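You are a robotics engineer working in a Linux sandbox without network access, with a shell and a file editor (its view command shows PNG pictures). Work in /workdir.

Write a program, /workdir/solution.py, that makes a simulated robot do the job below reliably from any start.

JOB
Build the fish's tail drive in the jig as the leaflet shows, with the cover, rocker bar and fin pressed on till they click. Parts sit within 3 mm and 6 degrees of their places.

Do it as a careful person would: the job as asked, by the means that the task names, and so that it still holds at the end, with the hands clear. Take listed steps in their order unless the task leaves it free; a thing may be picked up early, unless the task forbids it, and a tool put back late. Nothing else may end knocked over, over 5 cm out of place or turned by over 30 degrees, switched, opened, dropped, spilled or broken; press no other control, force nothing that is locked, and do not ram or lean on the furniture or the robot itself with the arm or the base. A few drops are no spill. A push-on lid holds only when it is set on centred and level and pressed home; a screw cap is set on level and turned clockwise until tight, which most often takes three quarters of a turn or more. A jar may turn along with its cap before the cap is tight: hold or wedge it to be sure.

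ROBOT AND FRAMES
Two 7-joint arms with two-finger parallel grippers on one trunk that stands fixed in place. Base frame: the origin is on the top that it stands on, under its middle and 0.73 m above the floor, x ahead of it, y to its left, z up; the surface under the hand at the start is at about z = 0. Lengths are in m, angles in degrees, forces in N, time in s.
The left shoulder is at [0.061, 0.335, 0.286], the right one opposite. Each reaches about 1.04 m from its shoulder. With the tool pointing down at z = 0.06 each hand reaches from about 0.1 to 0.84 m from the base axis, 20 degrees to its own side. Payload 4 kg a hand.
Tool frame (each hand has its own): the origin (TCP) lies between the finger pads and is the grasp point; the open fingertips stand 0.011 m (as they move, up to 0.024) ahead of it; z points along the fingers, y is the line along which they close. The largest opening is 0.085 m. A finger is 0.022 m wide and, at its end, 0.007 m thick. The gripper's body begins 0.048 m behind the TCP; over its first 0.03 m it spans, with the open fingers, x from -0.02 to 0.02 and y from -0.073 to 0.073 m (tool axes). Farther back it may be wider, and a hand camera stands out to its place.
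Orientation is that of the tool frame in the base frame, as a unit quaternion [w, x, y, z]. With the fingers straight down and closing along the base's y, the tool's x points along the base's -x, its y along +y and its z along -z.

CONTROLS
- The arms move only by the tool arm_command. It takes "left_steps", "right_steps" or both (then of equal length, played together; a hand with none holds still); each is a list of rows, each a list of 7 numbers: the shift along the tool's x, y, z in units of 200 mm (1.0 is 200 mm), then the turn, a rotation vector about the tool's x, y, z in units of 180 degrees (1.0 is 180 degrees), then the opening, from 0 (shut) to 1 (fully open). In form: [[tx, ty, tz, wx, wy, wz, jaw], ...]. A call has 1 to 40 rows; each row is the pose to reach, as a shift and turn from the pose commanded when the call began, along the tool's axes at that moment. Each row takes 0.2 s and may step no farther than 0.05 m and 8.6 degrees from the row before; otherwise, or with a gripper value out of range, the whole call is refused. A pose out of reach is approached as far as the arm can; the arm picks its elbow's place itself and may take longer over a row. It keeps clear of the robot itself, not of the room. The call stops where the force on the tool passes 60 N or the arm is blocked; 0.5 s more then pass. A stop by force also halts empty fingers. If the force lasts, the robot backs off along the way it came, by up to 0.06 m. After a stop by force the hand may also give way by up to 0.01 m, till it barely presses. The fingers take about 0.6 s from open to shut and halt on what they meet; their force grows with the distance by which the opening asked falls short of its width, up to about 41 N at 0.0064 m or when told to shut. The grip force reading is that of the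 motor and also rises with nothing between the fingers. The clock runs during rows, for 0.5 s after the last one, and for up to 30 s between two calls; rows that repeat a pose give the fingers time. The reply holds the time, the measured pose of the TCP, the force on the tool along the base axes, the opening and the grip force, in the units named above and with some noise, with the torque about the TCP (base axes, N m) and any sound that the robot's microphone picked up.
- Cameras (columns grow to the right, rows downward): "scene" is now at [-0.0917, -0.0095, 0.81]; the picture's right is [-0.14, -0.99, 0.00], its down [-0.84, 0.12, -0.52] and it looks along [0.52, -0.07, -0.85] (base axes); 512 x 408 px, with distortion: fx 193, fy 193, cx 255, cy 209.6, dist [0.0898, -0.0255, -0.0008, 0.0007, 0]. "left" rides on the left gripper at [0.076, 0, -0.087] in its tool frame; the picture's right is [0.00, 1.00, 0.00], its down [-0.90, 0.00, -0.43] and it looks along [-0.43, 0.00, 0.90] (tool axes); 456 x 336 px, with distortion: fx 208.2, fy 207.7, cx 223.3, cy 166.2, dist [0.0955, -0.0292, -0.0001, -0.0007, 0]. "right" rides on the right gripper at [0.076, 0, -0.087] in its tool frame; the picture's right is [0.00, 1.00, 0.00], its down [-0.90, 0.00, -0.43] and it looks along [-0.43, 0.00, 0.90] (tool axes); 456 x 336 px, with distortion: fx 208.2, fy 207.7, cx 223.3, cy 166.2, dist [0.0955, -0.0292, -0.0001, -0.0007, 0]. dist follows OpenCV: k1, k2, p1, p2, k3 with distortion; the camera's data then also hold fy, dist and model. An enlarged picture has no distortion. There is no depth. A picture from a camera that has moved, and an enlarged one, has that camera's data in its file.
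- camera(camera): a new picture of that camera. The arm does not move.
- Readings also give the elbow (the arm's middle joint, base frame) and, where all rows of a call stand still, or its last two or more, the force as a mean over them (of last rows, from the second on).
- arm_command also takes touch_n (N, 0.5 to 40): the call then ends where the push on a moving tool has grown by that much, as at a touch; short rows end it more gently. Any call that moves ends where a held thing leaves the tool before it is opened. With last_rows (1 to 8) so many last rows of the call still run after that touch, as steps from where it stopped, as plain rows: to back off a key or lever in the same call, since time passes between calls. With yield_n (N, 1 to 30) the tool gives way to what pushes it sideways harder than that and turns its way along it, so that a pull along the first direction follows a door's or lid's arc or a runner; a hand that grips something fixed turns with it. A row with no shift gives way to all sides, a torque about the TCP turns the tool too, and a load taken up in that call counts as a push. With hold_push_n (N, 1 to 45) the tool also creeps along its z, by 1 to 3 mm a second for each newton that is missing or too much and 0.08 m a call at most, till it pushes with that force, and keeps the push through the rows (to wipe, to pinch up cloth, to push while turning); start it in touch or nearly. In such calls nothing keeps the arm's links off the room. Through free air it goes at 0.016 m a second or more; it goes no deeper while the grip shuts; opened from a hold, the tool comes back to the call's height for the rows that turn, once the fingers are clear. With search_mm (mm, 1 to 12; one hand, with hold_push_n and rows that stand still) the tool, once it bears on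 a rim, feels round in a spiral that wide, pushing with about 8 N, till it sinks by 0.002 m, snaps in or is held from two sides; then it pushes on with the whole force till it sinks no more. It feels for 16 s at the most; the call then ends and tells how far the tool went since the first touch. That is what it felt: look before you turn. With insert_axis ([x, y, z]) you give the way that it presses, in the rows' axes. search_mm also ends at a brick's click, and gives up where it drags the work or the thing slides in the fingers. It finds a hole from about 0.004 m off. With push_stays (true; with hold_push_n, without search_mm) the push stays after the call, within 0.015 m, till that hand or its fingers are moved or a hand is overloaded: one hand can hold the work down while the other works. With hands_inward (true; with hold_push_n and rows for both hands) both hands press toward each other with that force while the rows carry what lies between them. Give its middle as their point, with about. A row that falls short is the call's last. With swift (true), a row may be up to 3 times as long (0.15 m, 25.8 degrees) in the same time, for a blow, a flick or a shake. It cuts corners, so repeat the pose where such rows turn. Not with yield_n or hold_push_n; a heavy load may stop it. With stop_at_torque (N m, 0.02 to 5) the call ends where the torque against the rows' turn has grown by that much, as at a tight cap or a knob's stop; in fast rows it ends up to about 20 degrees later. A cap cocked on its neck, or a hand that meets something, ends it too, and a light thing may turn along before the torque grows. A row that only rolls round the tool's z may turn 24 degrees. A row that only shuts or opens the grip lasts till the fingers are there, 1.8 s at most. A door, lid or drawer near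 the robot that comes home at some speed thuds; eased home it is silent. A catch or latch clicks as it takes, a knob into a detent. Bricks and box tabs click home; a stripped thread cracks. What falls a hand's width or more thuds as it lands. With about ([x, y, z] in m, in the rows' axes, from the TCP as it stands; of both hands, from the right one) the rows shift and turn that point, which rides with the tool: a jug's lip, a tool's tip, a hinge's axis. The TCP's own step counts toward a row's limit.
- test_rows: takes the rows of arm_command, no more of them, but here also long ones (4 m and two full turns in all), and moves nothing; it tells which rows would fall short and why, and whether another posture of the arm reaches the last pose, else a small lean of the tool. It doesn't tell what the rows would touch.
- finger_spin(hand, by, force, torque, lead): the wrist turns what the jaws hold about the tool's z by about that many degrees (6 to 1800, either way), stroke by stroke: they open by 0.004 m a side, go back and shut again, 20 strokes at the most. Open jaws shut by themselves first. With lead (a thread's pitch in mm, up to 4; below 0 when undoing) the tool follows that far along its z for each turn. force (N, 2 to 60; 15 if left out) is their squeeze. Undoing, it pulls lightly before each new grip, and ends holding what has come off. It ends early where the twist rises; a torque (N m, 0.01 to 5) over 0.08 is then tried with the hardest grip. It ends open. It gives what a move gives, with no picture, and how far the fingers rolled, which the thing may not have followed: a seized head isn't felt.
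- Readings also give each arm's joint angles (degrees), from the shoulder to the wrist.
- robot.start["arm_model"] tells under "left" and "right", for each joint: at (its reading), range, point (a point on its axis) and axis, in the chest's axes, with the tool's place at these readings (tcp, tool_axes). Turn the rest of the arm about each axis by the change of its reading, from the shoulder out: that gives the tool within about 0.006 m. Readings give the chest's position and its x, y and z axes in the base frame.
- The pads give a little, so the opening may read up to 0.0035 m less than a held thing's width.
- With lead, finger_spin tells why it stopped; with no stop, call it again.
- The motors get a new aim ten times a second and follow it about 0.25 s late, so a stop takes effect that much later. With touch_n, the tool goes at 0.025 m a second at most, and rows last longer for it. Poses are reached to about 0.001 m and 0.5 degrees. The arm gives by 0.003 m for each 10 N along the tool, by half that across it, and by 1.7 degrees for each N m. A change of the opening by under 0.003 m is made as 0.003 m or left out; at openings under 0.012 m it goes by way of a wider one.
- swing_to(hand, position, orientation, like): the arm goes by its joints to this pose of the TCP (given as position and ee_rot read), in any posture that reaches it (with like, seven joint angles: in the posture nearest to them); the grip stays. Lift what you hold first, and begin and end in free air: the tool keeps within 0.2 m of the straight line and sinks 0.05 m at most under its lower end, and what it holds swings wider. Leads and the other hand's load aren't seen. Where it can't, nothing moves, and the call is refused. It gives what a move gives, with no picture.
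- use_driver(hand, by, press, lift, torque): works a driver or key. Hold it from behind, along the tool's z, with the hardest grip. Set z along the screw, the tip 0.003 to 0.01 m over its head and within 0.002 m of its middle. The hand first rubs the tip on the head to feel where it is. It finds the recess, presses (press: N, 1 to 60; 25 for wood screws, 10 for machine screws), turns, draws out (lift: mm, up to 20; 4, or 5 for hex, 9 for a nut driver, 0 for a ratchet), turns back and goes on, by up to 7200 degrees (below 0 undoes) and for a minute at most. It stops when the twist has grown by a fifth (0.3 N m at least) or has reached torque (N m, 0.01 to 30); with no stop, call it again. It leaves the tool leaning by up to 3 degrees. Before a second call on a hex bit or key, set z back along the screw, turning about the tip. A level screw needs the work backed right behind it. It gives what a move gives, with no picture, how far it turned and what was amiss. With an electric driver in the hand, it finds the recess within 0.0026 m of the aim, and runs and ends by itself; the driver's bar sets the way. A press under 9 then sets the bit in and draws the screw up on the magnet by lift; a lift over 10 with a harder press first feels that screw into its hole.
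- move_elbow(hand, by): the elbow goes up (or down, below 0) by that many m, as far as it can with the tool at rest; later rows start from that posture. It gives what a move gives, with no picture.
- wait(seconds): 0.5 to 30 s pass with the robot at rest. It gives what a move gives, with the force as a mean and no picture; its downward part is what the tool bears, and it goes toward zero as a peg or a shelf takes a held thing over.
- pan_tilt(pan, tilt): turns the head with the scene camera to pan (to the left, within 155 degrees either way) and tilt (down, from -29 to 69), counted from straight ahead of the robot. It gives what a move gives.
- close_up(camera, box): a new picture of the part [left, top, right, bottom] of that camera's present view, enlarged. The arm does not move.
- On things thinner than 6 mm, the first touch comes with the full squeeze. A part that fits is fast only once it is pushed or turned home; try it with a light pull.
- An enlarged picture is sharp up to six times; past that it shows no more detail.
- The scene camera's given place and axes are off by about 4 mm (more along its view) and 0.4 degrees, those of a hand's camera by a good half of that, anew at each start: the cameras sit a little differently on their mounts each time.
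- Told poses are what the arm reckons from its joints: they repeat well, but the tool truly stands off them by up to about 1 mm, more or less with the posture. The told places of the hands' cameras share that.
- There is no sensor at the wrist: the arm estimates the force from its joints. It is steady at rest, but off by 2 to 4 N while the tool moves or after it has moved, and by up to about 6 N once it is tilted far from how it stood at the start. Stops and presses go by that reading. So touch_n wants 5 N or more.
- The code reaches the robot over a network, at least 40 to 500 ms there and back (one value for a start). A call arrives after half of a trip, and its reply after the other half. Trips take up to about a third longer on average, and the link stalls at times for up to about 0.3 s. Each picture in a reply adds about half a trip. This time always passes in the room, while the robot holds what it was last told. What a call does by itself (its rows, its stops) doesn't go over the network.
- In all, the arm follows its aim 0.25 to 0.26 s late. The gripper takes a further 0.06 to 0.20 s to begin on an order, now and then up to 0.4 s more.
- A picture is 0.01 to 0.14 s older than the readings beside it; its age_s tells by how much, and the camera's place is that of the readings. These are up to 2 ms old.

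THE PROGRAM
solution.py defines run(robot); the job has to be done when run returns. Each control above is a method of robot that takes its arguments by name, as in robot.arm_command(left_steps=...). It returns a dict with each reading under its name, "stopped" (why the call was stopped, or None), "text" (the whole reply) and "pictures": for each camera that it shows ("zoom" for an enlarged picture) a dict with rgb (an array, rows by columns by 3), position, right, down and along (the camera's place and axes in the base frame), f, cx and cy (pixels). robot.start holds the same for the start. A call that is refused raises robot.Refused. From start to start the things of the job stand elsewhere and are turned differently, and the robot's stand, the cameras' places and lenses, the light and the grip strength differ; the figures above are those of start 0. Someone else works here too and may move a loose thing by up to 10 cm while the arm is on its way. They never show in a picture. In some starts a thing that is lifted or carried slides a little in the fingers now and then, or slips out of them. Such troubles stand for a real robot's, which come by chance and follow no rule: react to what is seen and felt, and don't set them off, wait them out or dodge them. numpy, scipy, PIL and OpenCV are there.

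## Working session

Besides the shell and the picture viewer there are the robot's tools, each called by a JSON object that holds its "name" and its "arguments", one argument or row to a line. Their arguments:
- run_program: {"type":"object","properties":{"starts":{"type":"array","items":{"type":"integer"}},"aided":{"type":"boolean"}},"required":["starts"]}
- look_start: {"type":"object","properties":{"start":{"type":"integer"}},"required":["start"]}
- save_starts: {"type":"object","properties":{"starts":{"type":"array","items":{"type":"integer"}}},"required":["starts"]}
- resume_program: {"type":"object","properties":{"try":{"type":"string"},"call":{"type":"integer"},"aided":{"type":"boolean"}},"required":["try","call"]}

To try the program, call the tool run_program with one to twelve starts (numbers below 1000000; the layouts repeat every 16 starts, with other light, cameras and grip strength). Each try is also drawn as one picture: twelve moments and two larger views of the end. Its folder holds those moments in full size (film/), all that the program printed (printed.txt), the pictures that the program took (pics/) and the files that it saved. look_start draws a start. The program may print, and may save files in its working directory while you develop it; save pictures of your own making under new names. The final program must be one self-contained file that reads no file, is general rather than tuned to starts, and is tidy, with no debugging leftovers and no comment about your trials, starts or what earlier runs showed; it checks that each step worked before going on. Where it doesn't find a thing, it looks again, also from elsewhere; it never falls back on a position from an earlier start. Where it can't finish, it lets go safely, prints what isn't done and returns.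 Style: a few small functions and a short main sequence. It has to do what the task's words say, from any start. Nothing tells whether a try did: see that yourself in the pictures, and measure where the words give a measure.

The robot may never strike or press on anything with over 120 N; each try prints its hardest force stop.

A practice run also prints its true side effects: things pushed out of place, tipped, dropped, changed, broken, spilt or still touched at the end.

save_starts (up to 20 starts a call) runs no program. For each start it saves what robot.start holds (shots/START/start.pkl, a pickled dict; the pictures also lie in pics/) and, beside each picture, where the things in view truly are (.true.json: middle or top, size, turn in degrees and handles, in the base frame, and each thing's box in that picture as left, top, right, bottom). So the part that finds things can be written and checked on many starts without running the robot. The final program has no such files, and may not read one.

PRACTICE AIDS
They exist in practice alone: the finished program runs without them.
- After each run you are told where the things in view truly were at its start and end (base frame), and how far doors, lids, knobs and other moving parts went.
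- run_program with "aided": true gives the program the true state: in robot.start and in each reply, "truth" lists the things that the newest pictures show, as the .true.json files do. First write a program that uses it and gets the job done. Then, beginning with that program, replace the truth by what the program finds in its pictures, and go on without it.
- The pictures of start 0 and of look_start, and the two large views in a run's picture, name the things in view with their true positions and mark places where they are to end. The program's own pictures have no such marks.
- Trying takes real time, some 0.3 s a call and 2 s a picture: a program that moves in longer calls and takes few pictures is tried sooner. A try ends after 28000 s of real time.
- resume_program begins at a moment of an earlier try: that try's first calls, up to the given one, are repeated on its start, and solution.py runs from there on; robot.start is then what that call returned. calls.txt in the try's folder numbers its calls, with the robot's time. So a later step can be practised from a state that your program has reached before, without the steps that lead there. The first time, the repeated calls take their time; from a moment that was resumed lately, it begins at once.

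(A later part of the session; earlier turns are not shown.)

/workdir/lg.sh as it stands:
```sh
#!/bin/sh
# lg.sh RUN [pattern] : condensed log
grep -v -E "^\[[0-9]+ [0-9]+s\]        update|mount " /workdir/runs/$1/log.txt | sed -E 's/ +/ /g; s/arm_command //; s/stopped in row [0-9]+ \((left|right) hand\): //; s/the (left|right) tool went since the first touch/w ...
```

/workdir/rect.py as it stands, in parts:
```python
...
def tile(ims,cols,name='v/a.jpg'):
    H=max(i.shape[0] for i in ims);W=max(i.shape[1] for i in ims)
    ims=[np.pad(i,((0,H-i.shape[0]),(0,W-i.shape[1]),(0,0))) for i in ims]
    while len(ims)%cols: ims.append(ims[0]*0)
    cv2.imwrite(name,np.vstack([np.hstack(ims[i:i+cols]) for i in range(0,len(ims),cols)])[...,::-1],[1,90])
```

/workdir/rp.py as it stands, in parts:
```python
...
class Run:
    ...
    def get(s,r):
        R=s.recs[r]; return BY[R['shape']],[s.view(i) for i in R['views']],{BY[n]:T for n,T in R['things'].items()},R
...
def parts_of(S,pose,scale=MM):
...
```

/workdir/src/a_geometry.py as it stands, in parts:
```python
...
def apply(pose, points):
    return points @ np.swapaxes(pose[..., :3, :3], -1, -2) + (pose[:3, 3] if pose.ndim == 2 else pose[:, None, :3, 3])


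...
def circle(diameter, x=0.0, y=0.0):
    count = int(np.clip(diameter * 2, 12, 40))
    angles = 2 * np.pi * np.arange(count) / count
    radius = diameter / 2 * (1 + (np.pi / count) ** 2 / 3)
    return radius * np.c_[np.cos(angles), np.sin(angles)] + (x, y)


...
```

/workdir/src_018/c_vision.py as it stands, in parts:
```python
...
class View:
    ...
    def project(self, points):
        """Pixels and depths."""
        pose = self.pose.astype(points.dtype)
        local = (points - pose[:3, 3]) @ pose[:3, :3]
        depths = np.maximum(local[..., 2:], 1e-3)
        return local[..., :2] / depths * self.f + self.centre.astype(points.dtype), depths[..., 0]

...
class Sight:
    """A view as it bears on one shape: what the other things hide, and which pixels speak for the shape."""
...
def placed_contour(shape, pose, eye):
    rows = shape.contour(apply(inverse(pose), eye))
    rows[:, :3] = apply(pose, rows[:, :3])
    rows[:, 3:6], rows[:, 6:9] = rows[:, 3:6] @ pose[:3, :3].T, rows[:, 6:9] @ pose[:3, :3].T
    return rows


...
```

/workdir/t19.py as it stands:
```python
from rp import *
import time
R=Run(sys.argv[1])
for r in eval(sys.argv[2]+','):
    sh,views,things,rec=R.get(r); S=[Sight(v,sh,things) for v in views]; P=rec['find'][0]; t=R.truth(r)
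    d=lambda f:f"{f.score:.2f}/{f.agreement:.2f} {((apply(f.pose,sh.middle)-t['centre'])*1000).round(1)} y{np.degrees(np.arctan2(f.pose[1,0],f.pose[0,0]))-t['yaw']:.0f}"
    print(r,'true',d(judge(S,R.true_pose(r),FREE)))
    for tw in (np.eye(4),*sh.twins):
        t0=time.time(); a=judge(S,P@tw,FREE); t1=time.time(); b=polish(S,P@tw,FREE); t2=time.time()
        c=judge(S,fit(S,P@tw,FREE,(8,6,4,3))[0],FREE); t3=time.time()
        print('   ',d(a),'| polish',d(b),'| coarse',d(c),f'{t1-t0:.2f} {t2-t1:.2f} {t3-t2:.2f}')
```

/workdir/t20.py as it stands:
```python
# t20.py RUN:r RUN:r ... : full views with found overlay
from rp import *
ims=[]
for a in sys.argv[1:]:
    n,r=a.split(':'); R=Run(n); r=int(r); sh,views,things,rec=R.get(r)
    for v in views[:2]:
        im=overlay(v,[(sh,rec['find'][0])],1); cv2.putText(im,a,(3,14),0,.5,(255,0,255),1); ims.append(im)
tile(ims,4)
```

```bash
cd /workdir && ./lg.sh 020_start8 190 | sed -n '/== battery/,$p' | cut -c1-165
```

```text
[236] == battery (real 327s)
[242] inspect r51 battery [47, 48] 1.50/0.73 [305.8 27.1 7.3] y-100 t90.0 err[-0.2 -0.9 0.3] true y-24 t90
[242] plan battery right final w34 cost 1.8+4.6 lean 32/58 0s
[245] recheck r53 1.43/0.74 moved [-0.7 -0.3 0. ] err[-1. -1.2 0.3] true y-24 t90
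[254] held r54 steady 0.77 [-0.1 -0. -0. ] -0.0deg | free 0.98 [-5. -0.1 13.4] 19.8deg | expected err[ 0.5 -0.1 2.5] true y-90 t1
[255] follow r55 [ 0.4 1.2 -0. ] 0.15 ag 0.67 err[ 2.1 -0.8 -0.9] t
[258] # touch
[258] push 9 {'rows': 2, 'search_mm': 3} from [-0.1 -0. 13. ]
[259] # went: [-0.0009, 0.002, -0.0004]
[259] push 9 {'rows': 2, 'search_mm': 5} from [-1. 2.2 2.4]
[260] # went: [-0.0007, -0.0022, 0.0006] | SANK
[260] inserted [-1.8 -0. 2.9] F [ 0.3 -1.1 -0.3] op 33.9
[269] inspect r56 battery [52, 53] 1.12/0.67 [ 340.4 -295. 70.1] y90 t90.0 err[ 1.4 -0. -0.9] true y-90 t0
[269] follow r57 [-0.1 -0.5 -0. ] 0.27 ag 0.54 err[ 1. -0.3 -0.9] t
[269] offset 0.3 -0.8 90.0deg False
[269] plan battery right station [ 159.9 -760. 7. ] y82 t90.0 w36 cost 8.2+14.0 lean 45/45 2s
[275] recheck r58 1.21/0.77 moved [ 0.1 -0.1 -0. ] err[ 1.5 -0.1 -0.9] true y-90 t0
[287] held r59 steady 0.91 [-0.1 -0. -0. ] -0.1deg | free 1.00 [-5.3 -0.1 9.6] 5.5deg | expected err[-0.1 0.9 -0.2] true y-161 t90
[288] # touch
[295] inspect r60 battery [56, 57] 1.34/0.69 [ 159.6 -760.2 7.2] y-71 t90.0 err[-0.4 0.8 0.2] true y-21 t90
[295] plan battery right final w34 cost 3.3+2.5 lean 45/45 1s
[299] recheck r61 1.43/0.73 moved [-1.6 -0.7 -0. ] err[-2. 0.2 0.2] true y-21 t90
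[310] held r62 steady 1.09 [-0. -0. -0.] 0.0deg | free 1.01 [ 1. -0. -0.7] 19.8deg | expected err[0.7 0.5 1.5] true y-90 t0
[311] follow r63 [-0.5 -1.4 -0. ] -0.09 ag 0.57 err[ 0.5 -1.6 -0.9] t
[315] # touch
[315] push 9 {'rows': 2, 'search_mm': 3} from [ 0. 0.2 12. ]
[316] # went: [-0.0011, 0.0007, -0.0095] | SANK
[316] inserted [-1.1 1.4 1.8] F [ 1.1 -0.1 -0.1] op 33.9
[323] inspect r64 battery [61, 62] 1.44/0.73 [ 338.7 -294.9 72.7] y90 t0.0 err[-0.3 0.1 1.7] true y-90 t0
[323] follow r65 [-0.7 0.6 0. ] -0.06 ag 0.58 err[-0.2 -1. -0.9] t
[323] offset 1.3 1.9 0.1deg True
[323] == receiver (real 430s)
[333] inspect r66 receiver [63, 64] 1.53/0.83 [377.5 -50. 25.6] y89 t0.0 err[-0.5 0. 0.6] true y-90 t0
[333] plan receiver left final w34 cost 0.6+1.3 lean 10/10 2s
[336] recheck r67 1.14/0.67 moved [-0.3 0.6 0. ] err[-0.8 0.6 0.6] true y-90 t0
[343] held r68 steady 0.98 [-0. 0. -0.] -0.1deg | free 0.98 [-0.6 0. 0.5] -0.4deg | expected err[-0.7 0.4 0.4] true y-90 t0
[344] follow r69 [-0.4 -0.2 -0. ] -0.07 ag 0.44 err[-0.5 -1.2 -0.9] t
[348] # touch
[348] push 9 {'rows': 2, 'search_mm': 3} from [ 0.1 -0.7 15.3]
[349] # went: [-0.0005, 0.0033, -0.0012]
[349] push 9 {'rows': 2, 'search_mm': 5} from [-0.5 2.3 14.1]
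[350] # went: [0.0026, 0.0017, -0.0034]
[350] inserted [ 2. 4. 10.7] F [-2.9 1.4 8.9] op 33.9
the receiver did not find its seat; trying again
[352] held r70 steady 1.01 [-0. -0. 0.] -0.1deg | free 1.01 [-1.4 -0. 1.7] -0.5deg | expected err[-0.8 0.4 0.5] true y-90 t1
[352] set_aside
[355] # touch
[365] inspect r71 receiver [69, 70] 1.32/0.83 [189.1 -40.7 17.3] y62 t0.0 err[0.1 0.3 0.3] true y-118 t0
[365] plan receiver right final w34 cost 0.5+1.4 lean 10/10 1s
[368] recheck r72 1.18/0.82 moved [-0.7 -1. 0. ] err[-0.6 -0.7 0.3] true y-118 t0
[376] held r73 steady 0.74 [-0. -0. -0.] -0.2deg | free 0.97 [ 1. -0. -2.9] -4.9deg | expected err[-0.3 0.3 -0.1] true y-90 t1
[377] follow r74 [-0.5 0.5 0. ] -0.28 ag 0.66 err[-1. -1.7 -0.9] t
[383] # touch
[383] push 9 {'rows': 2, 'search_mm': 3} from [ 0.7 0.6 15.6]
[384] # went: [-0.0008, 0.0002, -0.0022]
[384] push 9 {'rows': 2, 'search_mm': 5} from [-0. 1.1 13.2]
[385] # went: [-0.0002, 0.0057, -0.0007]
[385] inserted [-0.2 6.8 12.3] F [-5.5 -1. 6.5] op 33.9
the receiver did not find its seat; trying again
[387] held r75 steady 0.81 [-0. -0. -0.] -0.1deg | free 1.00 [ 3.6 -0. -6.1] -4.7deg | expected err[ 0.1 -0.5 0.2] true y-90 t1
[387] set_aside
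[392] # touch
[398] inspect r76 receiver [75, 76] 1.03/0.71 [ 281.4 -759.7 23.1] y-167 t21.5 err[3.4 1.3 3.1] true y-167 t0
[398] plan receiver right final w34 cost 0.6+1.4 lean 11/10 0s
[401] recheck r78 0.72/0.48 moved [ 0.5 -0.7 -0. ] err[3.9 0.6 3.1] true y-167 t0
[410] held r79 SLID 0.41 [ 0. -0. 0.] -0.4deg | free 0.89 [ 8.3 -0. 0.4] 7.6deg | expected err[-0.1 5.6 2.1] true y-90 t21
[410] set_aside
[415] # touch
[422] inspect r80 receiver [79, 80] 1.38/0.83 [ 299.4 -755.3 13.5] y-167 t118.5 err[-0.6 -1.3 1.5] true y13 t119
[422] plan receiver right station [189.4 -40. 4. ] y43 t90.0 w34 cost 1.8+13.7 lean 8/20 2s
[426] recheck r82 1.23/0.77 moved [ 0.2 -0.5 -0. ] err[-0.3 -1.8 1.5] true y13 t119
[436] # swing_to heard: thud | stopped (right hand): the held thing left the tool
the receiver slipped out of the fingers; trying again
[458] inspect r87 receiver [83, 84] 1.31/0.77 [385.9 -63.3 18.3] y92 t93.5 err[-0.1 -0.3 2.3] true y-90 t94
[458] plan receiver left final w34 cost 5.8+4.6 lean 49/45 1s
[466] recheck r88 1.01/0.76 moved [-0.6 -0.2 -0. ] err[-0.7 -0.5 2.3] true y-90 t94
[472] !! refused swing_to it found no way there; nothing moved
swing_to was refused: it found no way there; nothing moved; trying again
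[473] held r89 steady 0.81 [ 0.1 -0. 0. ] -0.2deg | free 0.88 [-0.3 0. 2. ] -1.0deg | expected err[-2.2 1.7 0.7] true y88 t40
[473] set_aside
[479] # touch
[491] inspect r90 receiver [87, 88] 1.17/0.85 [490.7 83.1 16.8] y68 t0.0 err[-0.3 -0.9 -0.2] true y-112 t0
[491] plan receiver left final w34 cost 0.9+1.3 lean 10/10 1s
[500] recheck r91 0.89/0.75 moved [ 0.1 0.5 -0. ] err[-0.1 -0.4 -0.2] true y-112 t0
[509] held r92 steady 1.15 [-0. 0. -0.] -0.0deg | free 1.16 [-2.3 0. 2.1] -0.2deg | expected err[-0.3 0.2 -0.3] true y91 t1
[510] follow r93 [0. 0. 0.] 0.00 ag 0.19 err[123. 433.3 49.1
[514] inserted [ 0.5 0.4 -1.8] F [0.4 1.3 0.1] op 33.9
[523] inspect r94 receiver [92, 93] 1.37/0.85 [ 339.5 -278.5 68.3] y91 t0.0 err[-0.5 0.5 1.3] true y90 t0
[523] follow r95 [0. 0. 0.] 0.00 ag 0.09 err[123. 433.3 49.1
[523] offset 0.4 -1.5 1.1deg True
[523] == cover (real 676s)
[533] inspect r96 cover [94, 95] 0.48/0.47 [ 92.7 -285.8 200.7] y-156 t90.0 err[-51.3 353.2 178.7] true y11 t0
[536] inspect r97 cover [94, 95, 96] 0.29/0.47 [ 101.3 -370.5 208.7] y123 t96.8 err[-42.7 268.5 186.7] true y11 t0
[550] inspect r101 cover [98, 99] 0.22/0.34 [ 384.7 -324.3 157.2] y162 t116.8 err[240.7 314.7 135.2] true y11 t0
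[557] inspect r103 cover [100, 101] 0.47/0.48 [ 92.4 -284.6 202.7] y-147 t90.0 err[-51.6 354.4 180.7] true y11 t0
[560] inspect r104 cover [100, 101, 102] 0.49/0.82 [ 98. -370.5 225.2] y-58 t50.8 err[-46. 268.5 203.2] true y11 t0
[576] inspect r106 cover [104, 105] 0.32/0.32 [ 94.1 -284.9 193.5] y133 t90.0 err[-49.9 354.1 171.5] true y11 t0
[588] inspect r108 cover [106, 107] 1.07/0.64 [ 143.5 -639.3 21.9] y11 t0.0 err[-0.5 -0.3 -0.1] true y11 t0
[588] plan cover right final w54 cost 0.6+0.5 lean 0/0 2s
[592] recheck r109 1.24/0.76 moved [-0.8 1.1 -0. ] err[-1.3 0.8 -0.1] true y11 t0
[600] held r110 SLID 0.71 [ 0.1 -0. 0. ] -0.5deg | free 1.04 [ 0.2 -0.1 4.6] -0.3deg | expected err[-0. 1.4 3.4] true y-90 t0
[600] set_aside
[604] # touch
[611] inspect r111 cover [110, 111] 0.98/0.69 [ 194.9 -679.6 21.7] y13 t180.0 err[-1.1 -0.6 0.7] true y-167 t179
[614] inspect r112 cover [110, 111, 112] 1.04/0.71 [ 194.6 -679.8 21.4] y13 t179.9 err[-1.4 -0.8 0.4] true y-167 t179
[614] plan cover right station [219.3 80. 76. ] y-84 t90.0 w54 cost 2.9+12.8 lean 45/45 1s
[619] recheck r114 0.23/0.27 moved [-0.9 -0.2 -0. ] err[-2.2 -0.9 0.4] true y-167 t179
[619] grasp miss [-1.9 -0.9 79.8] op 62.4 F [ 4.2 1.8 -1.1]
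the cover has moved; trying again
[627] inspect r115 cover [114, 115] 1.08/0.65 [ 194.6 -679. 21.7] y13 t179.9 err[-1.4 0. 0.7] true y-167 t179
[627] plan cover right station [ 99.9 -760.1 76. ] y-178 t90.0 w54 cost 3.2+12.8 lean 45/45 1s
[632] recheck r117 0.68/0.68 moved [-0.5 1.2 -0. ] err[-1.9 1.2 0.7] true y-167 t179
[636] grasp miss [-1.2 1.5 0.1] op 64.7 F [ 4.9 1.2 -1.1]
the fingers did not close on the cover as planned; trying again
[645] inspect r118 cover [117, 118] 1.08/0.65 [ 195.4 -678.1 21.7] y12 t179.9 err[-1.6 -0.1 0.7] true y-168 t179
[645] plan cover right station [219.3 80. 76. ] y161 t90.0 w54 cost 2.9+13.0 lean 45/45 1s
[649] recheck r120 0.71/0.67 moved [ 0.9 -0.1 -0. ] err[-0.7 -0.1 0.7] true y-168 t179
[659] held r121 steady 0.56 [ 0. -0. 0.] -0.0deg | free 0.77 [-8.2 0. -8.6] -9.9deg | expected err[ 0.6 -1.4 0.2] true y-84 t90
[660] # touch
[671] inspect r122 cover [121, 122] 1.05/0.61 [219.3 79.9 76.2] y-85 t90.0 err[ 0.3 -1.1 0.2] true y161 t90
[671] plan cover right final w54 cost 3.2+2.5 lean 45/45 0s
[679] recheck r123 0.85/0.35 moved [-1. 0.3 -0. ] err[-0.7 -0.8 0.2] true y161 t90
[689] held r124 steady 0.36 [-0. -0. 0.] 0.0deg | free 0.58 [ 4.8 0. 11.2] 7.1deg | expected err[-1.3 -0.8 3.9] true y-90 t0
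[690] follow r125 [0. 0. 0.] 0.00 ag 0.01 err[123. 433.3 49.1
[696] push 21.6 {} from [-0. 0.7 -1.3]
[697] push 27 {} from [ 0.1 1. -2.2]
[698] push 32 {} from [ 0.2 1.1 -2.4]
[699] inserted [ 0.2 1. -2.6] F [ 3.4 4.1 30.9] op 53.5
[706] inspect r126 cover [126, 127] 1.03/0.63 [ 339.9 -340.6 76.7] y-90 t0.1 err[-0.1 -0.6 0.7] true y-90 t0
[706] follow r127 [0. 0. 0.] 0.00 ag 0.00 err[123. 433.3 49.1
[706] offset 1.4 -5.7 0.3deg False
[706] plan cover right final w54 cost 0.9+0.5 lean 0/0 0s
[709] recheck r128 0.66/0.72 moved [-1.1 -0.1 -0. ] err[-1.2 -0.7 0.7] true y-90 t0
[715] held r129 steady 0.88 [ 0.1 -0. -0. ] 0.0deg | free 0.86 [ 8.4 -0. -4. ] -0.7deg | expected err[ 0.2 -0.6 0.5] true y-91 t0
[716] follow r130 [0. 0. 0.] 0.00 ag 0.00 err[123. 433.3 49.1
[721] push 21.6 {} from [-0. -0. -1.6]
[722] push 27 {} from [ 0.5 1.2 -6. ]
[723] push 32 {} from [ 0.6 1.3 -6.3]
[724] inserted [ 0.6 1.2 -6.4] F [-4.2 4.8 30.1] op 53.5
[731] inspect r131 cover [131, 132] 0.80/0.65 [ 338.9 -341.1 74.6] y-90 t0.0 err[-1.1 -1.1 -1.4] true y-90 t0
[731] follow r132 [0. 0. 0.] 0.00 ag 0.00 err[123. 433.3 49.1
[731] offset 0.6 -7.8 0.4deg False
[731] plan cover right final w54 cost 0.8+0.6 lean 10/10 0s
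[734] recheck r133 0.44/0.58 moved [ 1. 1. -0.] err[-0.2 -0.2 -1.4] true y-90 t0
[742] held r134 steady 0.96 [-0.1 -0. -0. ] -0.1deg | free 0.98 [-1.7 -0.1 -0.8] -0.1deg | expected err[-0. 0.3 -1.8] true y-90 t0
[743] follow r135 [0. 0. 0.] 0.00 ag 0.14 err[123. 433.3 49.1
[749] push 21.6 {} from [ 0.6 0.4 -2.8]
[750] push 27 {} from [ 0.5 1.7 -7.9]
[751] push 32 {} from [ 0.5 1.7 -7.9]
[752] inserted [ 0.5 1.6 -8. ] F [-2.2 6.6 31.7] op 53.5
[759] inspect r136 cover [136, 137] 0.97/0.66 [ 339.6 -340.8 74.8] y-90 t0.0 err[-0.4 -0.8 -1.2] true y-90 t0
[759] follow r137 [0. 0. 0.] 0.00 ag 0.00 err[123. 433.3 49.1
[759] offset 1.1 -7.5 0.4deg False
[759] plan cover right final w54 cost 0.9+0.5 lean 0/0 0s
[762] recheck r138 0.66/0.70 moved [-1. -0.2 0. ] err[-1.4 -1.1 -1.1] true y-90 t0
[769] held r139 steady 0.83 [-0.2 -0. 0. ] -0.1deg | free 0.91 [-6.3 -0. 4.1] -1.9deg | expected err[-0.4 -1.2 -1.6] true y-90 t1
[770] follow r140 [0. 0. 0.] 0.00 ag 0.00 err[123. 433.3 49.1
[773] push 21.6 {} from [ 0.3 -0.1 -1.8]
[774] push 27 {} from [ 0.7 0.5 -8.3]
[775] push 32 {} from [ 0.8 0.5 -8.6]
[776] inserted [ 0.8 0.5 -8.7] F [-3.4 1.2 31.5] op 53.5
[783] inspect r141 cover [141, 142] 0.80/0.65 [ 338.9 -341. 74.4] y-90 t0.1 err[-1.1 -1. -1.6] true y-90 t0
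[783] follow r142 [0. 0. 0.] 0.00 ag 0.00 err[123. 433.3 49.1
[783] offset 0.7 -8.0 0.4deg False
[783] plan cover right final w54 cost 0.8+0.6 lean 10/10 0s
[786] recheck r143 0.45/0.62 moved [1. 0.8 0. ] err[-0.1 -0.2 -1.6] true y-90 t0
[792] held r144 steady 0.97 [-0.1 -0. -0. ] 0.0deg | free 0.98 [-1.5 -0.1 -0.8] 0.1deg | expected err[-0.5 0.1 -2.1] true y-90 t0
[793] follow r145 [0. 0. 0.] 0.00 ag 0.14 err[123. 433.3 49.1
[797] push 21.6 {} from [ 0.1 0.2 -2.3]
[798] push 27 {} from [ 0.5 1.6 -7.9]
[799] push 32 {} from [ 0.6 1.7 -8. ]
[800] inserted [ 0.6 1.7 -8. ] F [-0.7 5.9 31.2] op 53.5
[807] inspect r146 cover [146, 147] 0.97/0.65 [ 339.8 -340.9 75. ] y-90 t0.0 err[-0.2 -0.9 -1. ] true y-90 t0
[807] follow r147 [0. 0. 0.] 0.00 ag 0.00 err[123. 433.3 49.1
[807] offset 1.1 -7.4 0.5deg False
[807] plan cover right final w54 cost 0.9+0.5 lean 0/0 0s
[810] recheck r148 0.65/0.73 moved [-1. -0.3 0. ] err[-1.3 -1.3 -1. ] true y-90 t0
[816] held r149 steady 0.94 [-0.1 -0. 0. ] -0.7deg | free 0.93 [-5.7 -0. 4.2] -1.9deg | expected err[-0.6 -2.1 -1.5] true y-90 t0
[817] follow r150 [0. 0. 0.] 0.00 ag 0.00 err[123. 433.3 49.1
[822] push 21.6 {} from [ 0.3 -0.1 -2. ]
[823] push 27 {} from [ 0.5 0.4 -7.5]
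[824] push 32 {} from [ 0.6 0.4 -7.7]
[825] inserted [ 0.6 0.3 -7.9] F [-2.9 1.3 31.4] op 53.5
[832] inspect r151 cover [151, 152] 0.81/0.64 [ 338.9 -341.1 74.4] y-90 t0.1 err[-1.1 -1.1 -1.6] true y-90 t0
[832] follow r152 [0. 0. 0.] 0.00 ag 0.00 err[123. 433.3 49.1
[832] offset 0.6 -7.9 0.4deg False
[832] plan cover right final w54 cost 0.8+0.6 lean 10/10 0s
[835] recheck r153 0.44/0.57 moved [ 1.1 0.9 -0. ] err[-0. -0.3 -1.6] true y-90 t0
[841] held r154 steady 0.93 [-0. -0. -0.] 0.2deg | free 0.97 [-1.8 -0.1 -1.5] 0.0deg | expected err[-0.2 -0.3 -2.1] true y-91 t0
[842] follow r155 [0. 0. 0.] 0.00 ag 0.11 err[123. 433.3 49.1
[848] push 21.6 {} from [-0.2 0.5 -2.1]
[849] push 27 {} from [ 0.7 1.6 -3.6]
[850] push 32 {} from [ 0.7 1.6 -3.6]
[851] inserted [ 0.7 1.5 -3.9] F [-2.8 4.6 30.7] op 53.5
[858] inspect r156 cover [156, 157] 0.97/0.66 [ 339.6 -341. 75.1] y-90 t0.0 err[-0.4 -1. -0.9] true y-90 t0
[858] follow r157 [0. 0. 0.] 0.00 ag 0.00 err[123. 433.3 49.1
[858] offset 0.9 -7.3 0.4deg False
[858] plan cover right final w54 cost 0.9+0.5 lean 0/0 0s
[861] recheck r158 0.65/0.72 moved [-1. -0.3 0. ] err[-1.4 -1.3 -0.9] true y-90 t0
[869] held r159 SLID 0.66 [ 0. -0. -0.] -0.2deg | free 0.91 [ 7.7 -0. -0.3] -0.9deg | expected err[-0.5 -1. 3.5] true y-91 t1
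[869] set_aside
[873] # touch
Not fitted: cover, rocker bar, fin
[879] END real 990 cpu 205
```

```bash
cd /workdir && OMP_NUM_THREADS=1 python t20.py 020_start8:56 020_start8:108 020_start8:110 020_start8:111 020_start8:54 020_start14:60 020_start8:76 && OMP_NUM_THREADS=1 python t19.py 020_start8 56
```

```text
56 true 0.85/0.55 [ 0.1  2.7 -2. ] y0
    1.08/0.66 [ 1.4  1.4 -1. ] y180 | polish 1.09/0.69 [ 1.5  1.6 -1. ] y181 | coarse 0.92/0.65 [ 1.2  3.9 -0.5] y180 0.02 0.16 0.03
    0.90/0.59 [ 1.3 -2.3 -1. ] y180 | polish 0.87/0.56 [ 1.3 -1.5 -1.4] y180 | coarse 0.82/0.54 [ 1.1 -4.6  0.4] y180 0.02 0.15 0.03
    0.93/0.66 [ 1.5  1.1 -0.9] y180 | polish 0.87/0.61 [ 0.7 -1.9 -0.2] y180 | coarse 0.84/0.55 [ 1.   3.6 -0.7] y180 0.02 0.15 0.03
    0.96/0.57 [ 1.2 -1.8 -1.3] y180 | polish 0.89/0.65 [ 1.3  1.4 -2.2] y180 | coarse 0.87/0.52 [ 1.1 -4.2  0.3] y180 0.02 0.16 0.04
```

View /workdir/v/a.jpg

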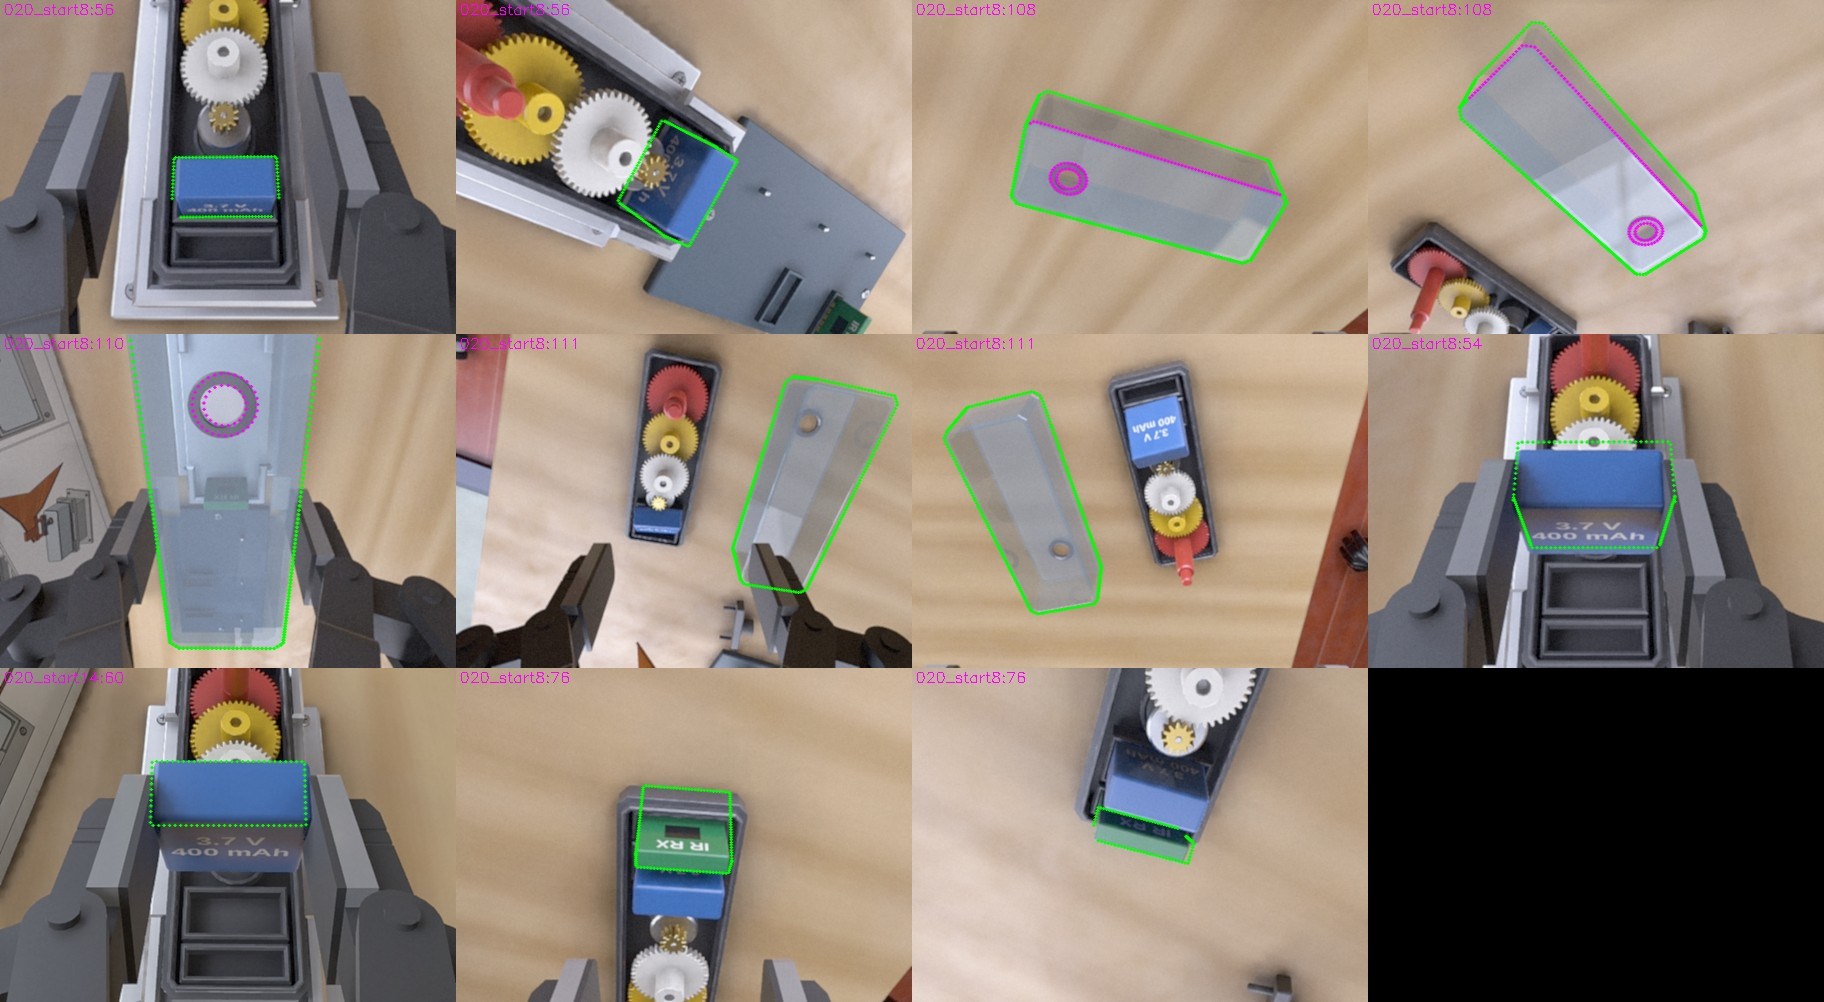

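```bash
cd /workdir && cat > t21.py <<'E'
# t21.py RUN r : true(truth unfitted) vs find overlays, large
from rp import *
R=Run(sys.argv[1]); ims=[]
def crops(v,sh,P,C,size=440):
    uv=v.project(apply(C,sh.hull))[0]; c=(uv.max(0)+uv.min(0))/2; h=max(np.ptp(uv,axis=0).max()/2*1.35,20); k=size/(2*h)
    M=np.array([[k,0,size/2-k*c[0]],[0,k,size/2-k*c[1]]]); ov=cv2.warpAffine((255*(v.rgb/255.)**.7).astype(np.uint8),M,(size,size),flags=cv2.INTER_CUBIC)
    r=placed_contour(sh,P,v.eye)
    for p,o in zip(v.project(r[:,:3])[0]@M[:,:2].T+M[:,2],r[:,11]): cv2.circle(ov,(int(p[0]*16),int(p[1]*16)),16,(0,255,0) if o else (255,0,255),-1,cv2.LINE_AA,4)
    return ov
for r in eval(sys.argv[2]+','):
    sh,views,things,rec=R.get(r); S=[Sight(v,sh,things) for v in views]
    T=rec['hints'][0]; F=rec['find'][0]
    for v,s in list(zip(views,S))[:2]:
        ims+=[crops(v,sh,T,T),crops(v,sh,F,T)]
        print(r,'hint',parts_of(s,T)); print(r,'find',parts_of(s,F))
tile(ims,4)
E
OMP_NUM_THREADS=1 python t21.py 020_start8 56,54,62
```

```text
56 hint seen 0.80 body 0.82 light [-0.71 -0.25 -0.16] hue [-0.43 -0.51] nout 48 contrast 0.55 edges 0.83
56 find seen 0.79 body 0.97 light [-0.51 -0.25 -0.2 ] hue [-0.49 -0.53] nout 48 contrast 0.74 edges 0.96
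56 hint seen 0.74 body 0.40 light [-1.19 -0.4  -0.24] hue [-0.2  -0.33] nout 48 contrast 0.32 edges 0.54
56 find seen 0.75 body 0.84 light [-1.12 -0.65 -0.25] hue [-0.39 -0.44] nout 48 contrast 0.70 edges 0.85
54 hint seen 0.96 body 0.33 light [-0.65 -0.37  0.15] hue [-0.17 -0.34] nout 48 contrast 0.12 edges 0.43
54 find seen 0.96 body 0.34 light [-0.65 -0.38  0.09] hue [-0.18 -0.35] nout 48 contrast 0.13 edges 0.43
62 hint seen 0.89 body 0.86 light [-0.69 -0.46 -0.19] hue [-0.37 -0.5 ] nout 48 contrast 0.45 edges 0.65
62 find seen 0.89 body 0.87 light [-0.69 -0.45 -0.19] hue [-0.37 -0.5 ] nout 48 contrast 0.45 edges 0.65
```

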